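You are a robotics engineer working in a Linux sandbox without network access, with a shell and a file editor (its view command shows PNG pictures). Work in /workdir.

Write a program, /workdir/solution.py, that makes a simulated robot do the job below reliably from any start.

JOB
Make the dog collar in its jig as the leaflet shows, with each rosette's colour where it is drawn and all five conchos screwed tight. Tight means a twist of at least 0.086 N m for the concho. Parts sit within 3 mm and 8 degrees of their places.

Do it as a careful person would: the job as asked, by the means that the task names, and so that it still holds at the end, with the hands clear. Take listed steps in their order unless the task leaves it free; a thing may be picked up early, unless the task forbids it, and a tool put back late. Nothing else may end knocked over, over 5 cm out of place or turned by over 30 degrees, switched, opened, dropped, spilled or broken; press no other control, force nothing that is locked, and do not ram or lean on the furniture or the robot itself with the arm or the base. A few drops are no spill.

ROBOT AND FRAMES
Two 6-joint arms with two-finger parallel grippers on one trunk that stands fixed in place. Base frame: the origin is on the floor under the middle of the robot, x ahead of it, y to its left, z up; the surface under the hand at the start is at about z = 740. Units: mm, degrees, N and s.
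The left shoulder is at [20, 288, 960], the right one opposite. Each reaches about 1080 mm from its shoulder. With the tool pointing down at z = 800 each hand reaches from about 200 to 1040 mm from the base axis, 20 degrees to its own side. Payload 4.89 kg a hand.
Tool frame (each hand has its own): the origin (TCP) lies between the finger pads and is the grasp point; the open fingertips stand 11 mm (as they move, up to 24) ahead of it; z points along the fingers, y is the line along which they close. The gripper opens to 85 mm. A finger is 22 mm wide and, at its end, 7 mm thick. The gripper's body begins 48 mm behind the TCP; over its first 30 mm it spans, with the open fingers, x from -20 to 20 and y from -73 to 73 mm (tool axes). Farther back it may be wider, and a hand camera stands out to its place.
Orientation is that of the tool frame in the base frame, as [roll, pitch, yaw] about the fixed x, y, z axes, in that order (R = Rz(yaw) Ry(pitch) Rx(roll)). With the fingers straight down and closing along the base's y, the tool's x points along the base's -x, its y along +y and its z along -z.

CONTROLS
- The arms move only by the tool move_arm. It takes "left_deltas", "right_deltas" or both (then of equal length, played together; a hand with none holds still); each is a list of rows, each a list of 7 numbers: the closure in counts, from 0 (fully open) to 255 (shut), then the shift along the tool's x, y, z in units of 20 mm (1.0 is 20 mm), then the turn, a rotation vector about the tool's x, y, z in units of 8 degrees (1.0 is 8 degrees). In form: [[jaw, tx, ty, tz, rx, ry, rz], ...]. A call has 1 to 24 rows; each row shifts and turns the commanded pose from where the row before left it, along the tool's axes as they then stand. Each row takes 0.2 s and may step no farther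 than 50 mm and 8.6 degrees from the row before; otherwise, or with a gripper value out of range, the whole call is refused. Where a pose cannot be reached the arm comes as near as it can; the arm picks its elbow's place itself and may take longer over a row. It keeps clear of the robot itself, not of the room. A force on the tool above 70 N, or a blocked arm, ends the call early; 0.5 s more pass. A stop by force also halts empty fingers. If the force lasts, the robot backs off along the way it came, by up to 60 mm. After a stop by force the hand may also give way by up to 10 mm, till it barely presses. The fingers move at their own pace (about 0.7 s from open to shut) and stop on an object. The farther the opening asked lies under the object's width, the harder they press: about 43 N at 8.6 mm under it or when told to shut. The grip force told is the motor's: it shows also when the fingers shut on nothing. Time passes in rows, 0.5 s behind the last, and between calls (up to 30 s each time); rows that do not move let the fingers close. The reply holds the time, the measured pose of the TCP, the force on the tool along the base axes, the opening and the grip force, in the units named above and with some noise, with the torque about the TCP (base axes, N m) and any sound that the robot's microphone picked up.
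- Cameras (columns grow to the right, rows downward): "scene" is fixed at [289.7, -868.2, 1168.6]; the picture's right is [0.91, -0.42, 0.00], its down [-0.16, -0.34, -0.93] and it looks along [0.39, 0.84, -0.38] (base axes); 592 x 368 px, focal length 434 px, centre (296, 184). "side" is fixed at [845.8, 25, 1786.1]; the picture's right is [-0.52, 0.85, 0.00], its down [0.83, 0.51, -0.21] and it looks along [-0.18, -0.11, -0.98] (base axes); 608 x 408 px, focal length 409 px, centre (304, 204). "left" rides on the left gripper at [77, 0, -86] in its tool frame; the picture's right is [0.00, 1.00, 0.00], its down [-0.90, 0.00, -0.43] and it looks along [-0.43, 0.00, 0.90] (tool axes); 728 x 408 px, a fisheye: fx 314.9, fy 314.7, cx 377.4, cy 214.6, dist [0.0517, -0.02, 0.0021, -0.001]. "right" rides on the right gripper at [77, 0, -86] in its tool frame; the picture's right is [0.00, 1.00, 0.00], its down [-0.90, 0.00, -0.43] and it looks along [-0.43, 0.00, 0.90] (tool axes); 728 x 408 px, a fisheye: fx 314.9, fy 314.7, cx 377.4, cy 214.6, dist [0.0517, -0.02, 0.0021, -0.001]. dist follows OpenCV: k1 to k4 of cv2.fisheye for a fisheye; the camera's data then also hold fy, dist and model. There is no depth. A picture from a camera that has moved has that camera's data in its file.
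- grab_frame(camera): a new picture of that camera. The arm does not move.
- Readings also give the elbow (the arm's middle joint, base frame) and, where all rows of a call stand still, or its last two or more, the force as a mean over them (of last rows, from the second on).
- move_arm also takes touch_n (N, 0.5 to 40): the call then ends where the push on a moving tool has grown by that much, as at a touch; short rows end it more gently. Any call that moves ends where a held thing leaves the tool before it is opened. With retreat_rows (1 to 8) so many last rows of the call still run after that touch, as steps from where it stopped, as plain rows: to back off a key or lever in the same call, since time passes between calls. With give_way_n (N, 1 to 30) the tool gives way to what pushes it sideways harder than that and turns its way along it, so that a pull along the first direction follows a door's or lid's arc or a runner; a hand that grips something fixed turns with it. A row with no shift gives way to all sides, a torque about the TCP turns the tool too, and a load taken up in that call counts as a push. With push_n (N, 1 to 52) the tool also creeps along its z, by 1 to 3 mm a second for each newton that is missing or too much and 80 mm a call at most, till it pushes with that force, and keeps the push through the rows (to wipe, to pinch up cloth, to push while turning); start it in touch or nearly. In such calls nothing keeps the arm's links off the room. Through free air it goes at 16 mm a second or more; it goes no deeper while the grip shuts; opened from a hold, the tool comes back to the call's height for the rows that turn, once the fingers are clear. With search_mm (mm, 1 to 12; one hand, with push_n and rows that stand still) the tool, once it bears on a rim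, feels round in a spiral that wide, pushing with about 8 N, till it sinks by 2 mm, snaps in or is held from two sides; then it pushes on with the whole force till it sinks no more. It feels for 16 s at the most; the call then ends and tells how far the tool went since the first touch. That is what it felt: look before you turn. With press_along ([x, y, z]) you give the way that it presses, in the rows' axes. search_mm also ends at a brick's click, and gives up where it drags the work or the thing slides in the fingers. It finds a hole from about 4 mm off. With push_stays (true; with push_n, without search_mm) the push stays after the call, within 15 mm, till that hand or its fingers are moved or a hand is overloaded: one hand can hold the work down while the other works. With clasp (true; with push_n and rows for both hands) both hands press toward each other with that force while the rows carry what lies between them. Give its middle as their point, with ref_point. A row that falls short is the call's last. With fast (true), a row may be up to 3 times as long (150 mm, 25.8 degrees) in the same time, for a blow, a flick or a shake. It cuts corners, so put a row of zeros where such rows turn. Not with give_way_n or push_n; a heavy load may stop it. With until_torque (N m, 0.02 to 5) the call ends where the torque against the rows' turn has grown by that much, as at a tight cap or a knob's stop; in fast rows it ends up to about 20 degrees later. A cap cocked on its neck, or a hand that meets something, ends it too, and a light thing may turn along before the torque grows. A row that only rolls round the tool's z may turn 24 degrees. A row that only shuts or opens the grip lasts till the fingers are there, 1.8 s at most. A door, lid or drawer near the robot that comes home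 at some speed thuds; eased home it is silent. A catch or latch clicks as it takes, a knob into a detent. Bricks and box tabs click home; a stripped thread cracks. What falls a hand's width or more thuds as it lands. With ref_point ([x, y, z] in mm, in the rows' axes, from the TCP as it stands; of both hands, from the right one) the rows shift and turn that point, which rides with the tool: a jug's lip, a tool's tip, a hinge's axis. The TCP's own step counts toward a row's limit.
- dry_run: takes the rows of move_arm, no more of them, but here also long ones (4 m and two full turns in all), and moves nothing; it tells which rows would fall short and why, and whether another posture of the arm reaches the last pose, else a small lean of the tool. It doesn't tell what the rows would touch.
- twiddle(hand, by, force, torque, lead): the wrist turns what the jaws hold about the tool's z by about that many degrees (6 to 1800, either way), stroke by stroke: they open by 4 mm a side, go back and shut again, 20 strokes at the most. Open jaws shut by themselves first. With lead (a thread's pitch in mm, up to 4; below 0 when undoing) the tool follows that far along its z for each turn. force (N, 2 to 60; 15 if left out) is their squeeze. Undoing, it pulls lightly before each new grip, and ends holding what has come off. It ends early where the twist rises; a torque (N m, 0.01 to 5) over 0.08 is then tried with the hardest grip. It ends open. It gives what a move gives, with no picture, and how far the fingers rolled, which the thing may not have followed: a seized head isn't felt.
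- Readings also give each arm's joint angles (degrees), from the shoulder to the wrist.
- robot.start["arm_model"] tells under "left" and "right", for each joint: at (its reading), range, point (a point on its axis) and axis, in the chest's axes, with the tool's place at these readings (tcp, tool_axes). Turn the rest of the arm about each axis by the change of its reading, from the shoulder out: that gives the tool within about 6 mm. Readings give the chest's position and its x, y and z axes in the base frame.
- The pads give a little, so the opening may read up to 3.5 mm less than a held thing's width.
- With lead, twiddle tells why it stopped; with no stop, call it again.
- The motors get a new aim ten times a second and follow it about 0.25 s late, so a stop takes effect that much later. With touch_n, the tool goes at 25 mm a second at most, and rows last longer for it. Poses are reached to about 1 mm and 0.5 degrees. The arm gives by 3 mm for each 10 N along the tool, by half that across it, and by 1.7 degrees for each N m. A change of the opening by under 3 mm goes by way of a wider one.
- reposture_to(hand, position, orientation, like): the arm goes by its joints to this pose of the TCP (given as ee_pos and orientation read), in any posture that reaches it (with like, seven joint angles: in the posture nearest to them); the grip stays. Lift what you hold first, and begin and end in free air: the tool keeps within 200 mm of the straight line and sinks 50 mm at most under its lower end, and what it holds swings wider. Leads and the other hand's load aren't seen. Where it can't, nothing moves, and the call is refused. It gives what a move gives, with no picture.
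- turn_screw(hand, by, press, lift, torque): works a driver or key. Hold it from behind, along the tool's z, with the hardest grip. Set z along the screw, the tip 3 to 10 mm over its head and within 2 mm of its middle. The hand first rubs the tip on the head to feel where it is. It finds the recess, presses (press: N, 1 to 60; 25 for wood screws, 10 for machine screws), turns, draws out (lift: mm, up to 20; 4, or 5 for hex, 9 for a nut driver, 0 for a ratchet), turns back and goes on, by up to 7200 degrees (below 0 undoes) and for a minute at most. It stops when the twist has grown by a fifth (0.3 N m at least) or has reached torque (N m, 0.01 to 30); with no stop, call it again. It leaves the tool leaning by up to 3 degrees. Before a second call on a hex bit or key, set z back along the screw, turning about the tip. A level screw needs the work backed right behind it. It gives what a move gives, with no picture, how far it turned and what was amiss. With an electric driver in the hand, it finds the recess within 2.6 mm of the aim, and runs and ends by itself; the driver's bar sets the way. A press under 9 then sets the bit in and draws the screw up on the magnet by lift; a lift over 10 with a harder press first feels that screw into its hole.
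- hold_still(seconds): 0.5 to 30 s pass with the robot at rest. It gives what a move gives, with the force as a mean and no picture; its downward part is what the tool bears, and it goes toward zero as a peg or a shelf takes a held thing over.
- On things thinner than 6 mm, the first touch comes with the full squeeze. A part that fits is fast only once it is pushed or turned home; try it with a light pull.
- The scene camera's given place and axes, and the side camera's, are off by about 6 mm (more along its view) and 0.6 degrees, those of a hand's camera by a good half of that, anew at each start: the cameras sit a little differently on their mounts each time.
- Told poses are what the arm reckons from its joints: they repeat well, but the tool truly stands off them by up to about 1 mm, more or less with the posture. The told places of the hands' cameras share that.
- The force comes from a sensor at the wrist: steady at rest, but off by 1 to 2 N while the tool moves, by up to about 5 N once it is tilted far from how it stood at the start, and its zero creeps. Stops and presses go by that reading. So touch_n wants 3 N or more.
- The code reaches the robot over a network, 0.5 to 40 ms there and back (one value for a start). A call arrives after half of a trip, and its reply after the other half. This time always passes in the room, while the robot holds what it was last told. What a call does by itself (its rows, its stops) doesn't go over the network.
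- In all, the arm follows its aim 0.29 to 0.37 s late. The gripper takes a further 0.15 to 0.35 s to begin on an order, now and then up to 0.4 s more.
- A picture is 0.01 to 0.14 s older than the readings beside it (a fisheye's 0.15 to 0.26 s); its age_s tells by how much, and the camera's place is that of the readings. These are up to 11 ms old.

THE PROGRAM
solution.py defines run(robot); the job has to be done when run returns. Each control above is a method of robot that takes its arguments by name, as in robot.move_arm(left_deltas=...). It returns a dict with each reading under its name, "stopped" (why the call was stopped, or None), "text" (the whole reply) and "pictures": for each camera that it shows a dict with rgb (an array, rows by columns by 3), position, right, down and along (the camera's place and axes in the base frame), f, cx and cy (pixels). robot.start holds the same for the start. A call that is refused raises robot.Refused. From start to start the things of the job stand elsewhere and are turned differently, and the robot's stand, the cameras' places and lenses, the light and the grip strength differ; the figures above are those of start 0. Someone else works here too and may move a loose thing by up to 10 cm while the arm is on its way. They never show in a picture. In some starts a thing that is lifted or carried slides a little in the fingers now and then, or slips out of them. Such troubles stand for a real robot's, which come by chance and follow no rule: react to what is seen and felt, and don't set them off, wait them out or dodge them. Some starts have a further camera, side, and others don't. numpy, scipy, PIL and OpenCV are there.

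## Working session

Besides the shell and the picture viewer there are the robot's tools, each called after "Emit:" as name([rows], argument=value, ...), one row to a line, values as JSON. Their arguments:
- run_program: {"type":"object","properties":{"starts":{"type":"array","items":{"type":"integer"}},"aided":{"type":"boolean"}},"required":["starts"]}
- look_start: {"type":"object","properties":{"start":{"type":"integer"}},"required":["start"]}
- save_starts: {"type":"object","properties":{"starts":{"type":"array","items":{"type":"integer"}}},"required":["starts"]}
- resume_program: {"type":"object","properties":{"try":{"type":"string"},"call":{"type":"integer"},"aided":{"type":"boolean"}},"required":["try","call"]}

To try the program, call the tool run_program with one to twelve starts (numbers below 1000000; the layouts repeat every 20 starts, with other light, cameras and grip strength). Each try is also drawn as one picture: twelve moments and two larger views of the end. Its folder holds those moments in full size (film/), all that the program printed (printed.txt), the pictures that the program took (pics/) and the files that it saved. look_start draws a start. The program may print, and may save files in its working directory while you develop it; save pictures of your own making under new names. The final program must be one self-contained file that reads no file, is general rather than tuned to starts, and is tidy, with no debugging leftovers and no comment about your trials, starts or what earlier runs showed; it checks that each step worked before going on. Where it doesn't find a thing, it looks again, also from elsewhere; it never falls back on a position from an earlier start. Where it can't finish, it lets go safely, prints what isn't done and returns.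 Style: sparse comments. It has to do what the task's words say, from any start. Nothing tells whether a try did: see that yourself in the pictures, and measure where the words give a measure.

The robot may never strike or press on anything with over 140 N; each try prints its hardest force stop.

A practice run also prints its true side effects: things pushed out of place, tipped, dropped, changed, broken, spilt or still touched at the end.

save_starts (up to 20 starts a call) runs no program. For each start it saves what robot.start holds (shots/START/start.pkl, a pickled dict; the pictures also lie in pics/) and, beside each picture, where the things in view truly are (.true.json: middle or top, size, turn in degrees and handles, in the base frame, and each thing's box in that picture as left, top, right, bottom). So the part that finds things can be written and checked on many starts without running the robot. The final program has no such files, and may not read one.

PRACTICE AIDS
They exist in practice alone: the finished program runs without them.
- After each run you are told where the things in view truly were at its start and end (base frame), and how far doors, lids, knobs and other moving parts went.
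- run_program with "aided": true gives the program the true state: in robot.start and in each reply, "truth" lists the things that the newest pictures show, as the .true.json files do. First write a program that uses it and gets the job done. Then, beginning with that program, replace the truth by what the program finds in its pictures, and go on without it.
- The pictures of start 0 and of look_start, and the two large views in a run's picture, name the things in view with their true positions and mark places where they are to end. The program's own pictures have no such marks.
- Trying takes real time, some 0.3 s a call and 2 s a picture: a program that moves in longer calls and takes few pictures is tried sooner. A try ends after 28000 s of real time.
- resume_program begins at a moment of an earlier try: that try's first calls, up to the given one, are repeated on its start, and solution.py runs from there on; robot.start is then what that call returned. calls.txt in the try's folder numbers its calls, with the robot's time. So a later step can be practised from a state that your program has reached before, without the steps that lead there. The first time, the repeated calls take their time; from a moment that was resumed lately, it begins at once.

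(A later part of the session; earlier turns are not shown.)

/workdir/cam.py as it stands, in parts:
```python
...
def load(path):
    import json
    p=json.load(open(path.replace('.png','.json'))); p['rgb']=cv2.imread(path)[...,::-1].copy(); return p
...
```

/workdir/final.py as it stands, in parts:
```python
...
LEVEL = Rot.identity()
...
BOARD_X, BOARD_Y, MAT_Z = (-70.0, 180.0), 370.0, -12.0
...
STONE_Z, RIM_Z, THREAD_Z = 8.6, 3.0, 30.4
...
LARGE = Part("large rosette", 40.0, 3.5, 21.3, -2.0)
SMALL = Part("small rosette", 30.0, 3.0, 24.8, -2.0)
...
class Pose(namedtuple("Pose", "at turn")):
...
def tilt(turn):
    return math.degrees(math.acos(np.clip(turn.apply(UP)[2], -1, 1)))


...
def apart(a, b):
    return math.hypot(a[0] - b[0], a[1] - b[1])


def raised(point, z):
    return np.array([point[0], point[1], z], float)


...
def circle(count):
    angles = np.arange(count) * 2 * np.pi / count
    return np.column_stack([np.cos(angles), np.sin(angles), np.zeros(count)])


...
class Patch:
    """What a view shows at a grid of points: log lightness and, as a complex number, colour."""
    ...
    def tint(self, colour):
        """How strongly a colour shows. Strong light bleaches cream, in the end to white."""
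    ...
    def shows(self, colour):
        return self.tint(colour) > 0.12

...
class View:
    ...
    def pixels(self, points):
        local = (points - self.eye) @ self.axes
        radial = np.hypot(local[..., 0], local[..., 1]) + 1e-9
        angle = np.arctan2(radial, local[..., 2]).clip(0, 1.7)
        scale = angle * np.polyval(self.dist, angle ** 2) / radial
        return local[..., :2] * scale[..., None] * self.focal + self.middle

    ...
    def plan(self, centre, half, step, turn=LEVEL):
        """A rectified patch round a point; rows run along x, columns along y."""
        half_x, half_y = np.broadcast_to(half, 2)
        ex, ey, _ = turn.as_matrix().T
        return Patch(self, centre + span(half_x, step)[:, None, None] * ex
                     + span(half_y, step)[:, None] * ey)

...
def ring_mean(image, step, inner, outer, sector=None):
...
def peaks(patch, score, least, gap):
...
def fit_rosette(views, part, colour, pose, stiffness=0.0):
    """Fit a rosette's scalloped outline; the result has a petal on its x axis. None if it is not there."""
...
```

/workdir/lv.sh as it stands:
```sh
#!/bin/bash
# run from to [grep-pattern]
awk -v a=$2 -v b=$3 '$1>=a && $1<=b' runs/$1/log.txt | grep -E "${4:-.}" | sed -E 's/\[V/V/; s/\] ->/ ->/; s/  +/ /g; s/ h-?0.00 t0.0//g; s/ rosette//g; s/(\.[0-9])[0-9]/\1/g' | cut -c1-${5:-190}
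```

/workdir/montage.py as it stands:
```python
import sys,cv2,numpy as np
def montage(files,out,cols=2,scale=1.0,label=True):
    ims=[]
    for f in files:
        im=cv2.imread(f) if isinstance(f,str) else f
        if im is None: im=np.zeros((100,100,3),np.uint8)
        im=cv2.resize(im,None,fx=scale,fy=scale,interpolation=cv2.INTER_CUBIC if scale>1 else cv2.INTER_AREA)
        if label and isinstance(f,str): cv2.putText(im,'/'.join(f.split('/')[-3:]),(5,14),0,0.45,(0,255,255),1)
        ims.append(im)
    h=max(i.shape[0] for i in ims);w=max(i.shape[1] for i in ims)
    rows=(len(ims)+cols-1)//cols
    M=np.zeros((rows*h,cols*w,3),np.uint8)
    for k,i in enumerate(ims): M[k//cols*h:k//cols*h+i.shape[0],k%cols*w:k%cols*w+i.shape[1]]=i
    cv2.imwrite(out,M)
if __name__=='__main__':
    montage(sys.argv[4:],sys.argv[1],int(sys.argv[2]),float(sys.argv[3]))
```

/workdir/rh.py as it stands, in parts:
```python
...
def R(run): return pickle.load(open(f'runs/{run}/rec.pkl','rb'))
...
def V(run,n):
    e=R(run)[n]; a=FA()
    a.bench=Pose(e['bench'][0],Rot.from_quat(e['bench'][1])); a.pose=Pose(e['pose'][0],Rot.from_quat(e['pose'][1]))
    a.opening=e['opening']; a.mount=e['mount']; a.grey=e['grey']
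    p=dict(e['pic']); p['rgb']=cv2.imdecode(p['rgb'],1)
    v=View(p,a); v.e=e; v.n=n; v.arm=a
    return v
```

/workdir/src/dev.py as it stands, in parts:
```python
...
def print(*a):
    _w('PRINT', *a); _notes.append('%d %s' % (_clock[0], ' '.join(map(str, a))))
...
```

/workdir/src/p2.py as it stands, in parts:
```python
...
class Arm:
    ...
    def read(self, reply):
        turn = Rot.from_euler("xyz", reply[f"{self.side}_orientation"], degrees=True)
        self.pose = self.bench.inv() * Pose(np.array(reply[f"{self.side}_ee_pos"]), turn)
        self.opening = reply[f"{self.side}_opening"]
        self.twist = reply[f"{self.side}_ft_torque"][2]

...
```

```bash
cd /workdir && sed -n 420,900p src/p2.py
```

```text
    arm.set_jaws(0)
    view = arm.look_down_on((0, y))
    post = find_post(view, np.array([0, y, POST_TOP]), 5)
    if post is None or not shows_rosette(view, part, colour, Pose(raised(post, part.seat + part.thick), LEVEL)):
        return False
    arm.travel(raised(post, CLEAR_Z), down())
    clear = arm.lower(POST_TOP + 2 + fingertip(0))
    arm.rise(15)
    return clear


def sight_concho(arm, lead):
    """A view from above a lead, and the pose of the concho there or None."""
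    arm.set_jaws(CONCHO.width + 10)
    views = [arm.look_down_on(lead, -120 * arm.sign if lead[0] > BOARD_X[1] - 10 else 0),
             arm.look_aslant(lead, -50 * arm.sign), arm.look_aslant(lead, 25 * arm.sign)]
    return views[0], fit_concho(views, lead)


def caps_post(concho, y):
    return apart(concho.at, (0, y)) < 4 and concho.at[2] > CONCHO.seat + 2


def place_concho(arm, hold, y):
    """Set the held concho on the thread of a post, and return the post's top."""
    view, post = sight_post(arm, y)
    base = (arm.pose * hold).at
    stone = find_stone(view, base + STONE_Z * UP, 10)
    if stone and apart(stone.at, base) > 2.6:
        raise Trouble("the concho has shifted in the fingers")
    thread(arm, arm.pose.inv() * Pose(base, LEVEL), Pose(post, LEVEL), 6, 1.6)
    return post


def screw_on(arm, post, least_turn):
    """Run the concho down its thread in strokes, then tighten it."""
    grip, turned = raised(post, THREAD_Z + fingertip(CONCHO.width)), 0.0
    arm.set_jaws(30)
    arm.move(Pose(grip + 3 * UP, down(heading(arm.pose.turn))), step=10)
    for _ in range(12):
        arm.roll(heading(arm.aim.turn) - STROKE)
        arm.move(Pose(grip, down(STROKE)))
        arm.set_jaws(17.5)
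        if arm.opening < 19:
            raise Trouble("there is no concho on the post")
        free = arm.roll(2 * STROKE, 0.5, until_torque=0.07)
        turned += STROKE - heading(arm.pose.turn)
        arm.set_jaws(30)
        if not free and turned > least_turn and tighten(arm, grip):
            return
    raise Trouble("the concho does not get tight")


def concho_on_post(arm, post):
    return find_stone(arm.look_aslant(post), raised(post, CONCHO.seat + STONE_Z + 1), 4) is not None


def tighten(arm, grip):
    """Turn on in small steps with the full grip, watching the twist."""
    arm.roll(heading(arm.aim.turn) - 40)
    arm.move(Pose(grip, down(40)), step=5)
    idle = []
    for _ in range(3):
        arm.rest()
        idle.append(arm.twist)
    arm.set_jaws(0)
    twists, best = [0.0], 0.0
    while best < 2 * TIGHT and len(twists) < 15:
        arm.roll(5)
        twists.append(arm.twist - np.mean(idle))
        best = max(best, np.mean(twists[-2:]))
    arm.set_jaws(30)
    return best > 1.45 * TIGHT


def right_concho(arm, view, concho, spot):
    """Bring a concho that is not upright to a free spot, and a step nearer to upright."""
    yaw, reach = -90 * arm.sign, fingertip(CONCHO.width)
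    if tilt(concho.turn) > 135:
        base = Pose(concho.at - CONCHO.thick / 2 * UP, LEVEL)
        hold = pick_up(arm, CONCHO._replace(grip=2.2), base, *concho_grip(view, base.at, 0))
        set_down(arm, spot - down(yaw).apply(hold.at * [1, 0, 0]), yaw)
        grip = Pose(spot + 6.5 * UP, down(yaw, 35)).along(z=-reach)
        arm.move(Pose(grip.at + 15 * UP, grip.turn))
        arm.lower(grip.at[2] - 3, 1.0)
        arm.rise(0.5)
        hold = close_on(arm, CONCHO, Pose(spot + 6.5 * UP, LEVEL))
        leans = (35, -55)
    else:
        toward = wrap(downhill(concho.turn) + 180, 360)
        backward = abs(toward) > 120
        grip_yaw, leans = (wrap(toward + 180, 360), (0, 33)) if backward else (toward, (0, -50))
        rim = concho.along(z=RIM_Z - CONCHO.thick / 2).at
        shift = 0 if tilt(concho.turn) > 75 else 7 * (-1 if backward else 1)
        hold = pick_up(arm, CONCHO._replace(grip=2), Pose(rim - 7 * UP, LEVEL), grip_yaw, shift)
        hold = Pose(hold.at - 7 * UP, hold.turn)
        arm.travel(*Pose(spot + 30 * UP, down(yaw)).along(*-hold.at))
    arm.move(*(Pose(spot + 24 * UP, down(yaw, lean)).along(*-hold.at) for lean in np.linspace(*leans, 13)))
    arm.lower(arm.aim.at[2] - 22, 1.0)
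    arm.release()
    arm.rise(25, 10)


def concho_grip(view, base, choice):
    widest = 30 if base[0] > BOARD_X[1] + 20 else 90
    return free_grips(view, base, base[2], CONCHO.width, span(widest, 15), span(8, 4))[choice]


# ---------------------------------------------------------------- the job

class Job:
    def __init__(self, robot):
        self.left, self.right = Arm(robot, "left"), Arm(robot, "right")
        self.arm = self.left
        self.leads, self.pegs = [], []
        self.mounted = {colour: [] for colour in (*HUES, "silver")}
        self.steps = [("measuring with the left hand", self.measure, self.left),
                      ("measuring with the right hand", self.measure, self.right)]
        self.steps += [(f"the {part.name}", self.add_strip, part) for part in (FACE, INLAY)]
        self.steps += [(f"{part.name} {k + 1} ({colour})", self.add_rosette, part, colour, POSTS[k])
                       for part in (LARGE, SMALL) for k, colour in enumerate(PATTERN[part])]
        self.steps += [(f"concho {k + 1}", self.add_concho) for k in range(len(POSTS))]

    def use(self, side):
        """The arm on that side of the middle; the other one makes way."""
        self.arm, other = (self.left, self.right) if side >= 0 else (self.right, self.left)
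        other.park()
        return self.arm

    def measure(self, arm, attempt):
        self.use(arm.sign)
        if arm is self.right and not attempt:
            arm.rebase(arm.bench.inv() * self.left.bench)
        else:
            arm.rebase(arm.bench.inv() * Pose(np.array([AHEAD, 0.0, TABLE - MAT_Z]), LEVEL))
            find_jig(arm, 130 + 12 * attempt)
        feel_height(arm)
        calibrate(arm)
        arm.rebase(measure_posts(arm, 0, search=12))

    def add_strip(self, part, attempt):
        arm = self.use(1)
        if attempt in (2, 5):
            before = arm.bench
            try:
                find_jig(arm, 130)
            except Trouble:
                arm.rebase(arm.bench.inv() * before)
            self.right.rebase(before.inv() * arm.bench)
        lay_strip(arm, part)

    def survey(self, spot, stations):
        """Leads from views over both halves of the bench, the best of each place."""
        leads = []
        for side in (self.arm.sign, -self.arm.sign):
            arm = self.use(side)
            for x, y in stations:
                view = arm.look_down_on((x, side * y), height=185)
                leads += [lead for lead in spot(view) if not self.is_known(view, lead)]
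        self.leads = []
        for lead in sorted(leads, key=lambda lead: -lead.score):
            if all(apart(lead.at, other.at) > 18 or other.colour != lead.colour for other in self.leads):
                self.leads.append(lead)

    def is_known(self, view, lead):
        """Whether a lead is only a part that is in the collar already, or an empty peg."""
        at = view.onto(lead.at, (lead.part.seat + lead.part.thick) * UP)
        return (any(apart(at, (0, y)) < 10 for y in self.mounted[lead.colour])
                or lead.part is CONCHO and any(apart(lead.at, peg) < 10 for peg in self.pegs))

    def candidates(self, part, colour, spot, rounds):
        """Leads of a kind, surveying again and farther afield whenever they run out."""
        def urgency(lead):
            in_the_way = on_jig(lead.at, 10) or between_rests(lead.at)
            return in_the_way, lead.score > 0.75, lead.at[1] * self.arm.sign >= 0, lead.score

        for stations in (None, *rounds):
            if stations:
                self.survey(spot, stations)
            while leads := [lead for lead in self.leads if (lead.part, lead.colour) == (part, colour)]:
                best = max(leads, key=urgency)
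                self.leads = [lead for lead in self.leads if lead is not best]
                yield self.use(best.at[1]), best.at

    def add_rosette(self, part, colour, y, attempt):
        if not (attempt and rosette_seated(self.arm, part, colour, y)):
            hold = self.fetch_rosette(part, colour, attempt)
            place_rosette(self.arm, colour, hold, y)
            if not rosette_seated(self.arm, part, colour, y):
                raise Trouble(f"the {part.name} is not on its post")
        self.mounted[colour].append(y)

    def fetch_rosette(self, part, colour, attempt):
        rounds = (NEAR_STATIONS, FAR_STATIONS) if attempt else (PEG_STATIONS, NEAR_STATIONS, FAR_STATIONS)
        for arm, lead in self.candidates(part, colour, spot_rosettes, rounds):
            for _ in range(3):
                arm.set_jaws(part.width + 10)
                views = [arm.look_down_on(lead), arm.look_aslant(lead)]
                rosette = locate_rosette(views, part, colour, lead)
                if not rosette or any(apart(rosette.at, (0, y)) < 3 for y in self.mounted[colour]):
                    break
                if abs(rosette.at[2] - part.thick / 2 - PEG_Z) < 2.5 and tilt(rosette.turn) < 6:
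                    self.pegs.append(rosette.at)
                if hold := pick_rosette(arm, views[0], part, rosette, attempt // 2):
                    return hold
                lead = put_aside(arm)
        raise Trouble(f"no {colour} {part.name} was found")

    def add_concho(self, attempt):
        """Screw on one more concho: one that already sits on a post, or else a loose one."""
        posts = sorted(set(POSTS) - set(self.mounted["silver"]))
        for y in posts if attempt else ():
            _, concho = sight_concho(self.arm, np.array([0, y, CONCHO.seat + STONE_Z]))
            if concho and caps_post(concho, y):
                post, least_turn = raised(concho.at, POST_TOP), 0
                break
        else:
            hold = self.fetch_concho(attempt)
            y = posts[-1] if self.arm is self.left else posts[0]
            post, least_turn = place_concho(self.arm, hold, y), SEATING_TURN
        screw_on(self.arm, post, least_turn)
        if not concho_on_post(self.arm, post):
            raise Trouble("the concho is not on its post")
        self.mounted["silver"].append(y)

    def fetch_concho(self, attempt):
        for arm, lead in self.candidates(CONCHO, "silver", spot_conchos, (NEAR_STATIONS, FAR_STATIONS)):
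            for _ in range(5):
                view, concho = sight_concho(arm, lead)
                if (not concho or any(caps_post(concho, y) for y in POSTS)
                        or any(apart(concho.at, (0, y)) < 18 for y in self.mounted["silver"])):
                    break
                if tilt(concho.turn) > 1:
                    spot = self.free_spot()
                    right_concho(arm, view, concho, spot)
                else:
                    bottom = concho.at[2] - CONCHO.thick / 2
                    base = raised(concho.at, ground(concho.at) if abs(bottom - ground(concho.at)) < 4 else bottom)
                    hold = pick_up(arm, CONCHO, Pose(base, LEVEL), *concho_grip(view, base, attempt // 2))
                    if tilt(arm.pose.turn) > 177:
                        return hold
                    spot = put_aside(arm)
                lead = spot + STONE_Z * UP
        raise Trouble("no loose concho was found")

    def free_spot(self):
        spots = [np.array([x, y * self.arm.sign, 0.0]) for x in (95, 145) for y in (190, 140)]
        return max(spots, key=lambda spot: min([70] + [apart(spot, lead.at) for lead in self.leads]))

    def clear_hand(self):
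        if self.arm.holds():
            put_aside(self.arm)
        self.arm.let_go()

    def work(self):
        while self.steps:
            name, step, *arguments = self.steps[0]
            for attempt in range(8):
                try:
                    step(*arguments, attempt)
                    break
                except Trouble as trouble:
                    print(f"{name}: {trouble}")
                    with suppress(Trouble):
                        self.clear_hand()
                    self.leads = []
            else:
                return
            self.steps.pop(0)


def run(robot):
    job = Job(robot)
    try:
        job.work()
    except robot.Refused as refusal:
        print(f"The robot refused a call: {refusal}")
    for finish in (job.clear_hand, job.arm.park):
        with suppress(Trouble, robot.Refused):
            finish()
    print("Not done: " + ", ".join(step[0] for step in job.steps) if job.steps else "The collar is made.")
```

```bash
cd /workdir && cat st4.py; echo ------; cat rh.py; echo ------; cat ed.py; echo -----; cat build.sh; echo ----; cat src/dev.py; ls; ls tries 2>/dev/null | tail -40
```

```text
from rh import *
import re,glob,sys,collections
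from multiprocessing import Pool
RS=np.array([0.2,0.24,0.28,0.32,0.36,0.40])
def one(d):
    run=d[5:]; L=open(d+'/log.txt').read().split('\n'); out=[]; last=None
    for i,l in enumerate(L):
        m=re.search(r'find_post \[V(\d+) .*-> \[(.*)\]',l)
        if m: last=(int(m[1]),np.array(m[2].split(),float))
        m=re.search(r'rosette_seated \[\w+ (\w+) rosette (\w+) (\S+)\] -> True',l); pos=True
        if not m: m=re.search(r'fit_rosette \[\[V\d+\] (\w+) rosette (\w+)',l); pos=False
        if not m: continue
        part=LARGE if m[1]=='large' else SMALL
        P=Patch(V(run,last[0]),raised(last[1],part.seat+part.thick)+circle(24)[:,None]*RS[:,None]*part.width)
        out.append((pos,m[1]+m[2],run[-3:],last[0],P.shows(m[2]).mean(0)))
    return out
rows=sum(Pool(6).map(one,sorted(glob.glob('runs/027_*')+glob.glob('runs/03[13]_*'))),[])
for pos in (True,False):
  for k in sorted({r[1] for r in rows}):
    r=[x for x in rows if x[0]==pos and x[1]==k]; a=np.array([x[4] for x in r])
    f=(lambda v:np.sort(v)[:3]) if pos else (lambda v:np.sort(v)[::-1][:3])
    print(pos,k,len(r),'rings',(a.min(0) if pos else np.sort(a,0)[-2]),'old',f(a[:,[0,2,4]].mean(1)),'new',f(a[:,[2,3,4,5]].mean(1)))
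------
import sys; sys.path.insert(0,'src')
import pickle,functools,numpy as np,cv2
from p1 import *
from montage import montage
from th import M,pic,stat
np.set_printoptions(precision=2,suppress=True,linewidth=200)
@functools.lru_cache(2)
def R(run): return pickle.load(open(f'runs/{run}/rec.pkl','rb'))
class FA: pass
def V(run,n):
    e=R(run)[n]; a=FA()
    a.bench=Pose(e['bench'][0],Rot.from_quat(e['bench'][1])); a.pose=Pose(e['pose'][0],Rot.from_quat(e['pose'][1]))
    a.opening=e['opening']; a.mount=e['mount']; a.grey=e['grey']
    p=dict(e['pic']); p['rgb']=cv2.imdecode(p['rgb'],1)
    v=View(p,a); v.e=e; v.n=n; v.arm=a
    return v
------
def edit(path,*pairs):
    s=open(path).read()
    for a,b in pairs:
        assert s.count(a)==1,(s.count(a),a)
        s=s.replace(a,b)
    open(path,'w').write(s)
def between(path,start,end,new):
    s=open(path).read(); a=s.index(start); b=s.index(end,a) if end else len(s)
    open(path,'w').write(s[:a]+new+s[b:])
P1,P2='/workdir/src/p1.py','/workdir/src/p2.py'
-----
#!/bin/bash
cd /workdir; cat src/p1.py src/p2.py > final.py; python3 chk.py final.py | grep -v "mean in find_bar\|in calibrate\|\['run'\]\|methods \[\]"
if [ "$1" = final ]; then cp final.py solution.py; else cat final.py src/dev.py $1 > solution.py; fi
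python3 -c "import solution" && wc -l final.py
----


# ======== dev wrapper
import sys, pickle, builtins, traceback, functools
np.set_printoptions(precision=1, suppress=True, linewidth=200)
_log = None; _rec = []; _clock = [0.0]; _notes = []
def _w(*a):
    builtins.print('%6.1f' % _clock[0], *a, file=_log, flush=True)
def print(*a):
    _w('PRINT', *a); _notes.append('%d %s' % (_clock[0], ' '.join(map(str, a))))
def _s(x):
    if isinstance(x, Pose):
        t = x.turn if x.turn.apply(UP)[2] > -0.2 else x.turn * down().inv()
        return 'P(%s h%.2f t%.1f)' % (np.round(np.array(x.at, float), 2).tolist(), heading(t), tilt(t))
    if isinstance(x, Part): return x.name
    if isinstance(x, Spot): return 'Spot(%s w%.1f)' % (x.at, x.width)
    if isinstance(x, View): return 'V%d' % x.n
    if isinstance(x, Arm): return x.side
    if isinstance(x, Lead): return 'L(%s %.2f %s)' % (x.at[:2].round().tolist(), x.score, x.part.name[0] + x.colour[0])
    if isinstance(x, (list, tuple)): return '[' + ' '.join(map(_s, x[:14])) + ']'
    if isinstance(x, float): return '%.2f' % x
    if isinstance(x, Rot): return 'R'
    if callable(x) or isinstance(x, Job): return '.'
    return str(x)
def _trace(f, name=None, pre=False):
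    @functools.wraps(f)
    def g(*a, **k):
        if pre: _w('>', name or f.__name__, _s(a))
        r = f(*a, **k)
        _w(name or f.__name__, _s(a), '->', _s(r)); return r
    return g
for _n in 'find_bar fit_strip fit_held_strip find_post find_post_row locate_rosette rosette_seated pick_rosette put_aside return_strip fit_concho measure_posts pick_up thread tighten concho_on_post right_concho place_concho'.split():
    globals()[_n] = _trace(globals()[_n])
for _n in 'measure add_strip add_rosette add_concho'.split():
    setattr(Job, _n, _trace(getattr(Job, _n), pre=True))
def _after(cls, n, fn):
    f = getattr(cls, n) if cls else globals()[n]
    def g(*a, **k):
        r = f(*a, **k); fn(r, *a, **k); return r
    setattr(cls, n, g) if cls else globals().__setitem__(n, g)
def _look(v, arm):
    v.n = len(_rec)
    _rec.append(dict(side=arm.side, bench=(arm.bench.at, arm.bench.turn.as_quat()), pose=(arm.pose.at, arm.pose.turn.as_quat()), opening=arm.opening, mount=arm.mount, grey=arm.grey, t=_clock[0], pic=_pic[0], by=[f.name for f in traceback.extract_stack()[-6:-2]]))
_after(Arm, 'look', _look)
_after(Job, 'survey', lambda r, j, *a: _w('leads', _s(j.leads)))
_after(Arm, 'lower', lambda r, a, z, *b, **k: _w('  lower', r, '%.1f' % z, _s(a.pose), a.opening))
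_after(Arm, 'settle', lambda r, a, p, *b: _w('  settle', a.pose.at - p.at, '%.2f' % (heading(a.pose.turn) - heading(p.turn))))
_after(Arm, 'feel_for_hole', lambda r, a: (_w('  SEARCH', _s(a.pose)), _notes.append('%d search' % _clock[0])))
_after(Arm, 'roll', lambda r, a, d, *b, **k: (k or d == 5) and _w('  roll', r, '%.0f' % heading(a.pose.turn), a.twist, a.opening))
_after(None, 'calibrate', lambda r, a: _w('mount', np.round(a.mount, 2).tolist(), _s(a.bench)))
_after(None, 'close_on', lambda r, a, *b: _w('  closed', a.opening))
_pic = [None]; _known = {}
def _truth(T):
    out = []
    for t in (T['things'] if isinstance(T, dict) else T):
        if 'centre' not in t: continue
        c = np.array(t['centre']); old = _known.setdefault(t['name'], [])
        k = min(range(len(old)), key=lambda i: np.linalg.norm(old[i][0] - c), default=None)
        if k is not None and np.linalg.norm(old[k][0] - c) < 9:
            o = old[k]
            if np.linalg.norm(o[0] - c) < 1.5 and (abs(o[1] - t.get('yaw', 0)) < 3 or t['name'] == 'concho') and abs(o[2] - t.get('tilt', 0)) < 3: continue
            del old[k]
        old.append((c, t.get('yaw', 0), t.get('tilt', 0)))
        out.append('%s%s y%d t%d' % (t['name'][:5], (c - _org[0]).round().astype(int).tolist(), t.get('yaw', 0), t.get('tilt', 0)))
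    if out: _w('TRUTH', ' '.join(out).replace(', ', ','))
_org = [np.zeros(3)]
class _Spy:
    def __init__(s, r): s.r = r; s.start = r.start; s.Refused = r.Refused; s.n = 0
    def __getattr__(s, name):
        def g(**k):
            r = getattr(s.r, name)(**k); s.n += 1
            _clock[0] = r.get('clock', _clock[0])
            if name == 'grab_frame':
                p = dict(r['pictures'][k['camera']]); p['rgb'] = cv2.imencode('.jpg', p['rgb'], [cv2.IMWRITE_JPEG_QUALITY, 97, cv2.IMWRITE_JPEG_SAMPLING_FACTOR, cv2.IMWRITE_JPEG_SAMPLING_FACTOR_444])[1]; _pic[0] = p
            if r.get('truth') and name == 'grab_frame': _truth(r['truth'])
            extra = [l[:230] for l in r.get('text', '').split('\n') if not l.startswith(('left', 'right', 'chest', 'clock')) and 'as much as was asked' not in l and 'torque grew' not in l]
            if extra and name != 'grab_frame': _w('    TEXT', s.n, extra)
            if name == 'move_arm' and 'left the tool' in str(r['stopped']):
                side = 'left' if 'left_deltas' in k else 'right'
                _w('SLIP', len(k[side + '_deltas']), np.array(r[side + '_ee_pos']) - _org[0], r[side + '_opening'], [f.name for f in traceback.extract_stack()[-9:-1] if f.name != 'g'])
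            return r
        return g
_run = run
def run(robot):
    global _log
    _log = open('log.txt', 'w')
    T = robot.start.get('truth') or []
    for t in (T['things'] if isinstance(T, dict) else T):
        if t['name'] == 'face strap': _org[0] = np.array(t['centre']) - [85, 0, 12]
    try:
        spy = _Spy(robot); _faults(spy); _run(spy)
    except Exception:
        _notes.append(traceback.format_exc()[-700:]); _w(traceback.format_exc())
    pickle.dump(_rec, open('rec.pkl', 'wb'))
    builtins.print(' | '.join(_notes)[-900:])
def _faults(spy): pass
_fr = fit_rosette
def fit_rosette(views, part, colour, pose, stiffness=0.0):
    r = _fr(views, part, colour, pose, stiffness)
    if stiffness: _w('fit_rosette', _s([views, part, colour, pose, stiffness]), '->', _s(r))
    return r
_after(Arm, 'drag', lambda r, a, s: _w('  DRAG', s, _s(a.pose)))
_after(Arm, 'reaches', lambda r, a, p: r or _w('  NOREACH', _s(p)))
an.py
base.py
body.py
build.sh
cal1.py
cam.py
chk.py
ed.py
f_exp.py
f_post.py
f_ros.py
f_strip.py
faults.py
final.py
held.py
ik.py
keep_dev.py
keep_sol.py
lf.py
lg.py
lv.sh
m1.py
montage.py
pics
reg.py
reg2.py
rh.py
runs
shots
solution.py
src
st.py
st2.py
st3.py
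st4.py
start0
t1.py
t2.py
t3.py
t4.py
t5.py
t6.py
t7.py
t8.py
th.py
tl.py
ts.py
v
```

```bash
cd /workdir && cat > st5.py <<'EOF'
from rh import *
import re,glob,sys,collections
from multiprocessing import Pool
RS=np.array([0.2,0.24,0.28,0.32,0.36,0.40])
def one(d):
    run=d[5:]; L=open(d+'/log.txt').read().split('\n'); out=[]; last=None
    for i,l in enumerate(L):
        m=re.search(r'find_post \[V(\d+) .*-> \[(.*)\]',l)
        if m: last=(int(m[1]),np.array(m[2].split(),float))
        m=re.search(r'rosette_seated \[\w+ (\w+) rosette (\w+) (\S+)\] -> (True|False)',l); kind=m and m[4]
        if not m: m=re.search(r'fit_rosette \[\[V\d+\] (\w+) rosette (\w+)',l); kind='absent'
        if not m: continue
        part=LARGE if m[1]=='large' else SMALL
        v=V(run,last[0]); post=last[1]
        f=fit_rosette([v],part,m[2],Pose(raised(post,part.seat+part.thick/2),LEVEL),3.0)
        P=Patch(v,raised(post,part.seat+part.thick)+circle(24)[:,None]*RS[:,None]*part.width)
        out.append((kind,m[1]+m[2],run[-3:],last[0],P.shows(m[2]).mean(0),None if f is None else (round(apart(f.at,post),2),round(tilt(f.turn),1))))
    return out
rows=sum(Pool(6).map(one,sorted(glob.glob('runs/027_*')+glob.glob('runs/03[13]_*'))),[])
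pickle.dump(rows,open('v/st5.pkl','wb'))
for kind in ('True','False','absent'):
  for k in sorted({r[1] for r in rows}):
    r=[x for x in rows if x[0]==kind and x[1]==k]
    fits=[x for x in r if x[5]]
    print(kind,k,len(r),'fit',len(fits),'worst',sorted([x[5] for x in fits])[-3:])
    if kind=='True': print('   nofit',[(x[2],x[3]) for x in r if not x[5]])
    else: print('   fits',[(x[2],x[3],x[5],x[4]) for x in fits])
EOF
time python3 st5.py
```

```text
True largecream 106 fit 101 worst [(0.96, 0.0), (1.38, 0.0), (1.76, 0.0)]
   nofit [('201', 38), ('201', 46), ('204', 37), ('209', 54), ('334', 49)]
True largeteal 71 fit 71 worst [(0.41, 0.1), (0.42, 0.0), (0.46, 0.0)]
   nofit []
True smallred 104 fit 104 worst [(0.49, 0.0), (0.49, 0.0), (0.5, 0.0)]
   nofit []
True smallteal 69 fit 69 worst [(0.42, 0.0), (0.48, 0.0), (0.61, 0.0)]
   nofit []
False largecream 11 fit 0 worst []
   fits []
False largeteal 0 fit 0 worst []
   fits []
False smallred 10 fit 2 worst [(0.31, 0.0), (0.35, 0.0)]
   fits [('330', 67, (0.35, 0.0), array([0.54, 1.  , 1.  , 1.  , 1.  , 1.  ])), ('330', 68, (0.31, 0.0), array([0.54, 1.  , 1.  , 1.  , 1.  , 1.  ]))]
False smallteal 2 fit 0 worst []
   fits []
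absent largecream 110 fit 0 worst []
   fits []
absent largeteal 71 fit 0 worst []
   fits []
absent smallred 105 fit 1 worst [(0.15, 0.0)]
   fits [('330', 81, (0.15, 0.0), array([1., 1., 1., 1., 1., 1.]))]
absent smallteal 71 fit 0 worst []
   fits []
real	0m8.499s
user	0m16.038s
sys	0m0.542s
```

```bash
cd /workdir && ls runs | tail -14; ls runs/033_start324 | head; ./lv.sh 033_start324 1100 2500 "SLIP|PRINT|leads|fit_concho|add_concho" 220 | head -50; python3 - <<'EOF'
import pickle,numpy as np
rows=pickle.load(open('v/st5.pkl','rb'))
for kind in ('True','absent'):
  for k in sorted({r[1] for r in rows}):
    a=np.array([x[4] for x in rows if x[0]==kind and x[1]==k])
    f=(lambda v:np.sort(v)[:3].round(2)) if kind=='True' else (lambda v:np.sort(v)[::-1][:3].round(2))
    print(kind,k,'old',f(a[:,[0,2,4]].mean(1)),'new',f(a[:,[1,2,3,4]].mean(1)))
EOF
```

```text
032_start317
032_start321
033_start323
033_start324
033_start325
033_start326
033_start327
033_start328
033_start329
033_start330
033_start331
033_start332
033_start333
033_start334
calls.txt
film
film.png
log.txt
pics
printed.txt
rec.pkl
solution.py
1107.0 fit_concho [V119 V120 V121] [ 13.4 -66. 24.6] -> None
1119.6 fit_concho [V122 V123 V124] [ -25.6 -193.1 24.6] -> None
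1137.9 fit_concho [V125 V126 V127] [ 4.7 202.6 24.6] -> None
1150.5 fit_concho [V128 V129 V130] [-25.2 176.8 24.6] -> None
1163.9 fit_concho [V131 V132 V133] [149. 381.8 -3.4] -> P([148.5, 377.8, -1.0] h90.0 t50.0)
1203.8 fit_concho [V134 V135 V136] [ 95. 190. 8.6] -> P([96.2, 190.0, 4.8])
1282.8 add_concho [. 1 -> None
1282.8 > add_concho [. 0]
1298.8 fit_concho [V139 V140 V141] [205.2 302.8 -3.4] -> P([204.5, 302.5, -6.7])
1310.2 SLIP 11 [684.6 253.2 823.8] 10.8 ['place_concho', 'sight_post', 'look_down_on', 'travel', 'move', 'follow', 'send']
1310.2 PRINT concho 4: it slipped out
1312.5 > add_concho [. 1]
1325.5 fit_concho [V142 V143 V144] [ 0. 0. 36.4] -> None
1338.1 fit_concho [V145 V146 V147] [ 0. 56. 36.4] -> None
1374.6 leads [L([-127.0, 134.0] 1.1 cs) L([-26.0, -169.0] 0.0 cs)]
1387.8 fit_concho [V156 V157 V158] [ -26.5 -169.5 24.6] -> None
1406.4 fit_concho [V159 V160 V161] [-126.5 134.5 -3.4] -> P([-125.3, 133.8, -6.6])
1494.4 add_concho [. 1 -> None
1494.4 > add_concho [. 0]
1530.7 leads [L([15.0, 67.0] 1.1 cs) L([-27.0, -176.0] 0.0 cs) L([-25.0, -202.0] 0.0 cs)]
1551.1 fit_concho [V172 V173 V174] [14.7 66.6 24.6] -> None
1570.2 fit_concho [V175 V176 V177] [ -26.6 -176. 24.6] -> None
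1582.8 fit_concho [V178 V179 V180] [ -25.2 -201.9 24.6] -> None
1639.5 leads [L([1.0, 74.0] 1.3 cs) L([1.0, -73.0] 1.2 cs) L([-0.0, 124.0] 1.2 cs) L([6.0, 104.0] 1.2 cs) L([-5.0, -101.0] 1.2 cs) L([-16.0, 63.0] 1.2 cs) L([-15.0, -63.0] 1.2 cs) L([318.0, -576.0] 1.1 cs) L([-31.0, -160
1652.4 fit_concho [V195 V196 V197] [ 0.5 73.9 24.6] -> None
1665.0 fit_concho [V198 V199 V200] [ -0.1 123.6 24.6] -> None
1677.7 fit_concho [V201 V202 V203] [ 6.3 103.6 24.6] -> P([0.6, 112.9, 32.8])
1690.3 fit_concho [V204 V205 V206] [-15.5 63.4 24.6] -> None
1709.8 fit_concho [V207 V208 V209] [ 1.2 -73. 24.6] -> None
1722.5 fit_concho [V210 V211 V212] [ -4.6 -101.5 24.6] -> P([-0.3, -111.4, 33.1])
1735.1 fit_concho [V213 V214 V215] [-15.1 -62.8 24.6] -> None
1747.8 fit_concho [V216 V217 V218] [ -30.7 -159.9 24.6] -> None
1760.4 fit_concho [V219 V220 V221] [ 23.4 -142.8 24.6] -> None
1779.1 fit_concho [V222 V223 V224] [ 22.4 142. 24.6] -> None
1791.7 fit_concho [V225 V226 V227] [ 23.1 161.7 24.6] -> None
1804.3 fit_concho [V228 V229 V230] [ 11.5 184.9 24.6] -> None
1823.7 fit_concho [V231 V232 V233] [ 317.7 -575.8 -3.4] -> None
1838.0 fit_concho [V234 V235 V236] [ 74.2 -83.9 8.6] -> None
1857.4 fit_concho [V237 V238 V239] [74.5 88.8 8.6] -> None
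1870.8 fit_concho [V240 V241 V242] [-67.8 363.6 8.6] -> None
1870.8 PRINT concho 5: no loose concho was found
1873.2 > add_concho [. 1]
1887.3 fit_concho [V243 V244 V245] [ 0. 0. 36.4] -> None
1923.6 leads [L([-8.0, -105.0] 1.2 cs) L([15.0, 67.0] 1.1 cs) L([-26.0, -167.0] 0.0 cs) L([-25.0, -24.0] 0.0 cs) L([-26.0, -194.0] 0.0 cs)]
1936.4 fit_concho [V254 V255 V256] [ -8.3 -104.8 24.6] -> P([-0.2, -111.5, 33.5])
1955.5 fit_concho [V257 V258 V259] [14.6 67.2 24.6] -> None
1974.5 fit_concho [V260 V261 V262] [ -26.2 -167. 24.6] -> None
1987.1 fit_concho [V263 V264 V265] [-25.3 -23.8 24.6] -> None
2000.1 fit_concho [V266 V267 V268] [ -25.5 -194.2 24.6] -> None
2056.6 leads [L([-0.0, 74.0] 1.3 cs) L([0.0, -73.0] 1.2 cs) L([-0.0, 124.0] 1.2 cs) L([-15.0, -63.0] 1.2 cs) L([-9.0, -104.0] 1.1 cs) L([318.0, -575.0] 1.1 cs) L([74.0, 89.0] 0.0 cs) L([22.0, 143.0] 0.0 cs) L([76.0, -85.
True largecream old [0.72 0.97 0.99] new [0.78 1.   1.  ]
True largeteal old [1. 1. 1.] new [1. 1. 1.]
True smallred old [0.86 0.88 0.92] new [0.95 0.95 0.97]
True smallteal old [1. 1. 1.] new [1. 1. 1.]
absent largecream old [0.65 0.65 0.58] new [0.74 0.73 0.67]
absent largeteal old [0. 0. 0.] new [0. 0. 0.]
absent smallred old [1. 0. 0.] new [1. 0. 0.]
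absent smallteal old [0. 0. 0.] new [0. 0. 0.]
```

View /workdir/start0/pics/000_side.png

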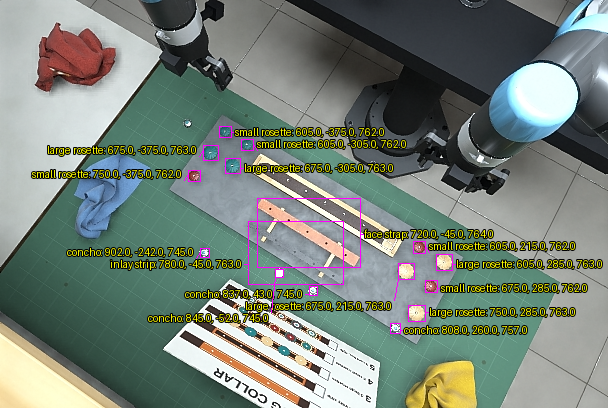

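```bash
cd /workdir && python3 - <<'EOF'
from rh import *
run='033_start324'
for n in range(181,195):
    v=V(run,n); print(n,v.e['side'],v.eye.round())
ims=[]
for n in (184,185,186,187):
    v=V(run,n); im=v.rgb.clip(0,255).astype(np.uint8).copy()
    for x in range(100,551,50):
        for y in range(-300,701,100):
            p=v.pixels(np.array([x,y,-12.])); cv2.circle(im,tuple(int(a) for a in p),1,(255,0,255) if x%100 else (255,255,0),-1)
    ims.append(im)
cv2.imwrite('v/a.png',np.vstack([np.hstack(ims[:2]),np.hstack(ims[2:])])[...,::-1])
EOF
```

```text
181 right [-167. -158.  269.]
182 right [-168. -427.  269.]
183 right [  13. -428.  268.]
184 right [ 152. -427.  269.]
185 right [ 152. -187.  269.]
186 right [  12. -188.  269.]
187 right [ 11. -18. 268.]
188 left [-167.  158.  265.]
189 left [-167.  427.  265.]
190 left [ 13. 427. 265.]
191 left [153. 427. 265.]
192 left [153. 188. 265.]
193 left [ 13. 188. 265.]
194 left [ 13.  17. 265.]
```

View /workdir/v/a.png

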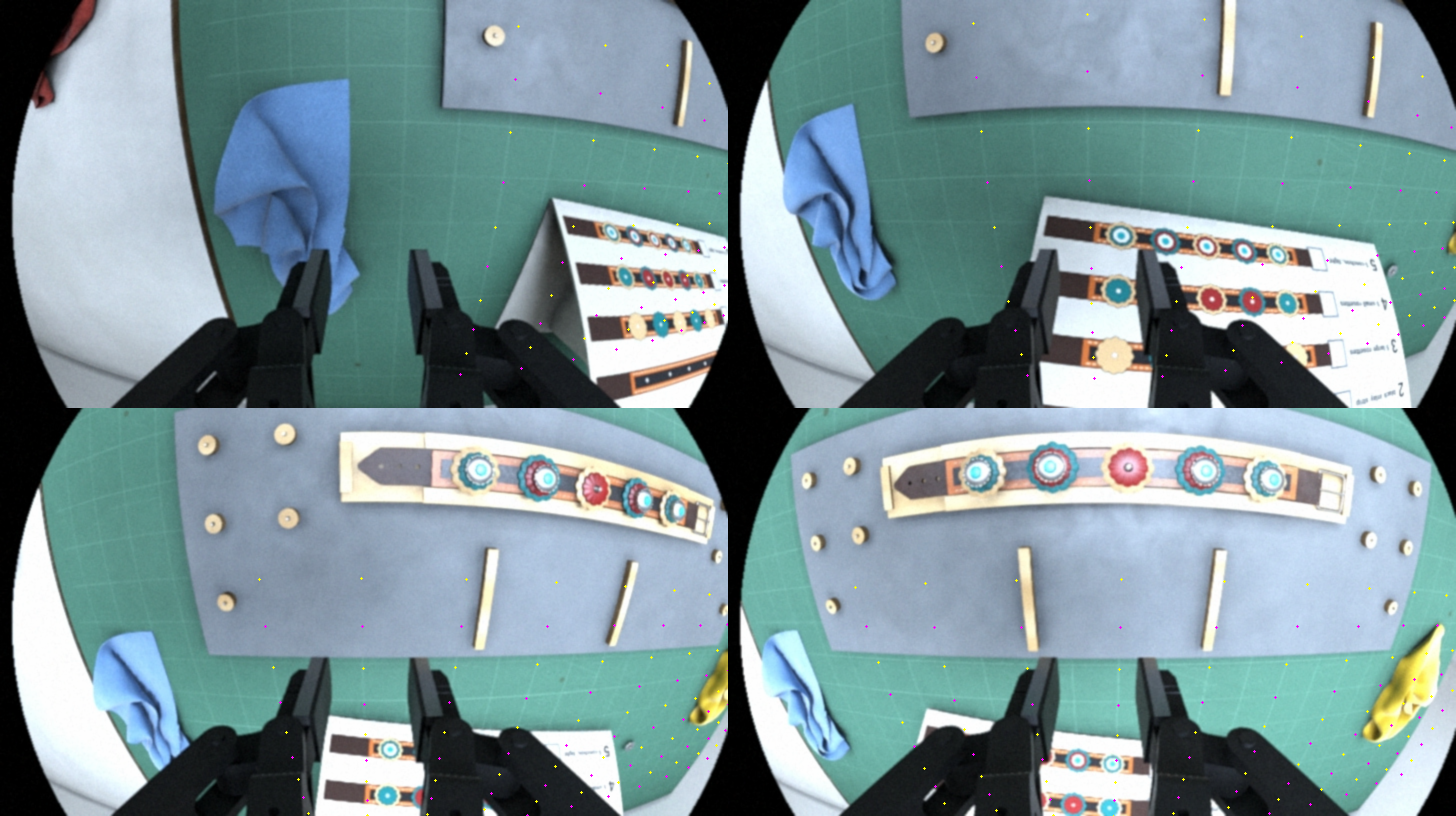

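```bash
cd /workdir && cat > st6.py <<'EOF'
from rh import *
import re,glob,sys,collections
from multiprocessing import Pool
def strays(view):
    patch = view.plan(raised(view.eye, MAT_Z + RIM_Z) + [120, 0, 0], (260, 360), 2.0)
    green = patch.tint("green") * patch.seen
    around = np.min([ring_mean(green, 2.0, 18, 26, sector) for sector in range(0, 360, 45)], axis=0)
    score = (around - ring_mean(green, 2.0, 0, 7)) / (around + 0.05)
    return peaks(patch, score, 0.2, 20)
def one(d):
    run=d[5:]; out=[]
    L=open(d+'/log.txt').read()
    real=[np.array(eval(m))[:2] for m in re.findall(r'fit_concho .*-> P\((\[.*?\])',L)]
    for n,e in enumerate(R(run)):
        if 'survey' in e['by'] and 'fetch_concho' in e['by']:
            v=V(run,n)
            for at,s in strays(v):
                near=min(apart(at,r) for r in real)
                out.append((run[-3:],n,at[:2].round(),round(s,2),round(near),round(apart(at,v.eye))))
    return out
rows=sum(Pool(6).map(one,sorted(glob.glob('runs/027_*')+glob.glob('runs/03[13]_*'))),[])
good=[r for r in rows if r[4]<15]; print(len(good),np.percentile([r[3] for r in good],[0,5,25,50,100]),np.percentile([r[4] for r in good],[50,90,100]))
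bad=[r for r in rows if r[4]>=15]; print(len(bad))
for r in sorted(bad,key=lambda r:(r[0],r[1]))[:70]: print(*r)
EOF
time python3 st6.py
```

```text
Traceback (most recent call last):
  File "/workdir/st6.py", line 22, in <module>
    good=[r for r in rows if r[4]<15]; print(len(good),np.percentile([r[3] for r in good],[0,5,25,50,100]),np.percentile([r[4] for r in good],[50,90,100]))
                                                       ~~~~~~~~~~~~~^^^^^^^^^^^^^^^^^^^^^^^^^^^^^^^^^^^^^^
IndexError: index -1 is out of bounds for axis 0 with size 0

real	0m0.746s
user	0m0.695s
sys	0m0.478s
```

```bash
cd /workdir && python3 - <<'EOF'
from rh import *
for n in (150,184,185): print(R('033_start324')[n]['by'])
EOF
sed -i "s/if 'survey' in e\['by'\] and 'fetch_concho' in e\['by'\]:/if 'survey' in e['by'] and e['t']>t0:/; s/    real=\[/    t0=float(re.search(r'(\\\\S+) > add_concho',L)[1]) if 'add_concho' in L else 1e9\n    real=[/" st6.py; time python3 st6.py
```

```text
['candidates', 'g', 'survey', 'look_down_on']
['candidates', 'g', 'survey', 'look_down_on']
['candidates', 'g', 'survey', 'look_down_on']
334 [0.21 0.58 0.73 0.79 0.87] [ 4.  6. 11.]
476
200 98 [-105. -311.] 0.35 163 220
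200 99 [-104. -315.] 0.38 160 19
200 101 [222.  41.] 0.21 50 169
200 103 [126. 528.] 0.31 228 294
200 104 [128. 529.] 0.36 228 200
200 104 [294. 103.] 0.23 93 285
201 75 [-104. -310.] 0.34 176 220
201 76 [-104. -314.] 0.34 180 20
201 79 [ 14. -76.] 0.2 77 197
201 80 [127. 530.] 0.24 351 296
201 81 [127. 530.] 0.32 350 200
201 82 [ 267. -142.] 0.34 331 276
202 74 [-104. -312.] 0.4 325 218
202 75 [-103. -316.] 0.38 325 21
202 76 [316. -25.] 0.28 105 367
202 77 [223.  42.] 0.24 43 172
202 78 [ 13. -78.] 0.28 216 199
202 79 [126. 530.] 0.34 274 297
202 80 [128. 531.] 0.36 274 200
202 81 [222.  46.] 0.21 47 113
203 76 [-103. -310.] 0.32 214 221
203 77 [-104. -314.] 0.33 217 24
203 78 [  68. -612.] 0.21 363 288
203 81 [126. 529.] 0.35 331 293
203 82 [127. 530.] 0.38 332 198
203 83 [223.  46.] 0.22 148 114
204 101 [126. 530.] 0.29 154 296
204 102 [127. 530.] 0.31 154 198
204 104 [-105. -313.] 0.36 201 224
204 105 [-105. -315.] 0.35 202 18
204 106 [ 297. -140.] 0.24 122 262
205 74 [-104. -312.] 0.35 244 220
205 75 [-106. -315.] 0.3 248 20
205 77 [223.  43.] 0.22 107 171
205 79 [126. 530.] 0.33 426 296
205 80 [129. 530.] 0.38 427 200
205 80 [297.  -6.] 0.32 87 381
205 80 [289. -26.] 0.26 68 395
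205 80 [351. 226.] 0.25 313 256
205 80 [345. 108.] 0.21 206 318
205 80 [343. 206.] 0.21 292 258
205 80 [311.  64.] 0.2 150 329
205 81 [323. -18.] 0.24 102 233
206 75 [-104. -312.] 0.36 213 220
206 76 [-105. -315.] 0.34 215 19
206 78 [224.  41.] 0.21 51 171
206 80 [125. 528.] 0.32 284 293
206 81 [127. 528.] 0.34 283 200
207 75 [-105. -310.] 0.31 35 225
207 80 [126. 529.] 0.33 284 296
207 81 [128. 529.] 0.34 284 198
207 82 [224.  45.] 0.21 200 117
207 82 [310. -73.] 0.2 328 254
208 75 [-105. -311.] 0.34 200 225
208 76 [-104. -315.] 0.35 201 20
208 78 [287.  65.] 0.37 293 225
208 80 [125. 529.] 0.31 169 296
208 81 [128. 529.] 0.37 170 200
208 82 [334. 191.] 0.24 216 239
208 105 [127. 529.] 0.35 170 296
208 106 [128. 529.] 0.37 170 200
208 108 [-103. -311.] 0.33 199 225
208 109 [-104. -315.] 0.34 201 20
208 111 [288.  66.] 0.29 292 226
208 111 [222.  42.] 0.21 284 164
208 124 [126. 529.] 0.35 169 296
208 124 [12. 17.] 0.28 91 329
208 125 [129. 530.] 0.35 172 202
208 125 [223.  46.] 0.21 286 301
208 127 [-104. -312.] 0.33 200 227
real	0m24.614s
user	0m38.077s
sys	0m0.938s
```

```bash
cd /workdir && sed -i 's/bad=\[r for r in rows if r\[4\]>=15\]/bad=[r for r in rows if r[4]>=15 and r[3]>0.45]/' st6.py && python3 st6.py
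```

```text
334 [0.21 0.58 0.73 0.79 0.87] [ 4.  6. 11.]
43
317 76 [207. -25.] 0.83 90 318
317 77 [206. -31.] 0.76 93 107
317 81 [207. -32.] 0.75 94 152
317 97 [205. -27.] 0.76 90 148
317 100 [205. -27.] 0.81 90 316
317 101 [207. -30.] 0.76 93 108
317 112 [206. -31.] 0.8 93 152
317 115 [205. -27.] 0.81 89 316
317 116 [206. -29.] 0.79 92 108
317 136 [206. -27.] 0.79 91 148
317 139 [205. -27.] 0.82 90 316
317 140 [207. -27.] 0.81 91 109
317 157 [206. -31.] 0.8 93 152
317 160 [207. -26.] 0.81 90 318
317 161 [207. -27.] 0.82 91 109
317 161 [229. 173.] 0.46 58 286
317 184 [207. -29.] 0.8 93 150
317 187 [206. -27.] 0.82 90 316
317 188 [206. -31.] 0.81 93 105
317 202 [228.  86.] 0.5 30 322
317 202 [266. 106.] 0.46 31 360
317 205 [206. -27.] 0.8 90 148
317 208 [205. -27.] 0.82 90 316
317 209 [206. -31.] 0.81 93 105
317 220 [206. -33.] 0.79 94 153
317 223 [205. -27.] 0.81 90 316
317 224 [208. -27.] 0.81 92 109
324 191 [375. 243.] 0.88 180 288
324 193 [379. 242.] 0.83 185 370
324 279 [375. 243.] 0.88 181 288
324 281 [379. 242.] 0.82 185 370
324 343 [375. 243.] 0.88 181 288
324 345 [382. 243.] 0.84 187 372
324 413 [375. 243.] 0.88 181 288
324 415 [378. 242.] 0.83 183 368
324 489 [376. 243.] 0.88 181 288
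324 491 [380. 241.] 0.82 185 370
324 562 [375. 244.] 0.88 180 288
324 564 [381. 241.] 0.85 186 370
324 638 [375. 243.] 0.88 181 288
324 640 [382. 241.] 0.83 187 372
324 719 [376. 244.] 0.88 181 288
324 721 [383. 242.] 0.81 189 374
```

```bash
cd /workdir && python3 - <<'EOF'
from rh import *
run='031_start317'
v=V(run,77); im=v.rgb.clip(0,255).astype(np.uint8).copy()
p=v.pixels(np.array([206,-31,-9.])); cv2.circle(im,tuple(int(a) for a in p),22,(255,0,255),1)
cv2.imwrite('v/a.png',im[...,::-1])
EOF
grep -n "leads" runs/031_start317/log.txt | cut -c1-260 | head -8
```

```text
63: 229.5 leads [L([-32.0, 259.0] 1.00 sr) L([39.0, 328.0] 1.00 sr) L([113.0, -330.0] 1.00 sr) L([-32.0, -330.0] 1.00 st) L([-32.0, -260.0] 1.00 st) L([-31.0, 328.0] 1.00 lc) L([38.0, 258.0] 1.00 lc) L([37.0, -330.0] 1.00 lt) L([37.0, -260.0] 1.00 lt) L([112.0
224: 721.7 leads [L([237.0, 115.0] 1.99 cs) L([203.0, -29.0] 1.89 cs) L([155.0, -183.0] 1.88 cs) L([192.0, -274.0] 1.83 cs) L([-109.0, 343.0] 1.23 cs)]
270: 918.6 leads [L([202.0, -29.0] 1.91 cs) L([155.0, -183.0] 1.88 cs) L([192.0, -274.0] 1.84 cs) L([7.0, 54.0] 1.75 cs)]
284:1000.7 leads [L([202.0, -29.0] 1.91 cs) L([192.0, -274.0] 1.77 cs) L([145.0, 91.0] 1.76 cs) L([145.0, 51.0] 1.72 cs) L([145.0, 28.0] 1.68 cs) L([158.0, -76.0] 1.44 cs) L([145.0, -94.0] 1.41 cs) L([125.0, -78.0] 1.33 cs) L([142.0, -57.0] 1.33 cs) L([157.0, 
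301:1120.1 leads [L([203.0, -28.0] 1.92 cs) L([155.0, -183.0] 1.89 cs) L([192.0, -274.0] 1.85 cs) L([116.0, 85.0] 1.69 cs) L([88.0, 53.0] 1.63 cs) L([88.0, 27.0] 1.44 cs) L([54.0, -58.0] 1.44 cs) L([106.0, 42.0] 1.43 cs) L([52.0, -81.0] 1.40 cs) L([68.0, 30.0]
317:1228.1 leads [L([176.0, 81.0] 2.01 cs) L([202.0, -29.0] 1.91 cs) L([155.0, -183.0] 1.90 cs) L([142.0, 52.0] 1.85 cs) L([142.0, 28.0] 1.79 cs) L([192.0, -274.0] 1.76 cs) L([89.0, -71.0] 1.46 cs) L([71.0, -81.0] 1.43 cs) L([89.0, -49.0] 1.42 cs) L([128.0, 17
335:1360.7 leads [L([202.0, -29.0] 1.91 cs) L([155.0, -183.0] 1.89 cs) L([192.0, -274.0] 1.83 cs) L([118.0, 83.0] 1.69 cs) L([88.0, 52.0] 1.62 cs) L([106.0, 39.0] 1.45 cs) L([51.0, -57.0] 1.45 cs) L([88.0, 26.0] 1.42 cs) L([39.0, -79.0] 1.40 cs) L([69.0, 30.0]
351:1468.5 leads [L([195.0, 60.0] 2.13 cs) L([155.0, -183.0] 1.91 cs) L([202.0, -29.0] 1.91 cs) L([141.0, 48.0] 1.90 cs) L([192.0, -274.0] 1.79 cs) L([150.0, 25.0] 1.45 cs) L([46.0, -32.0] 1.39 cs) L([43.0, -11.0] 1.38 cs) L([122.0, 23.0] 1.31 cs) L([122.0, 48
```

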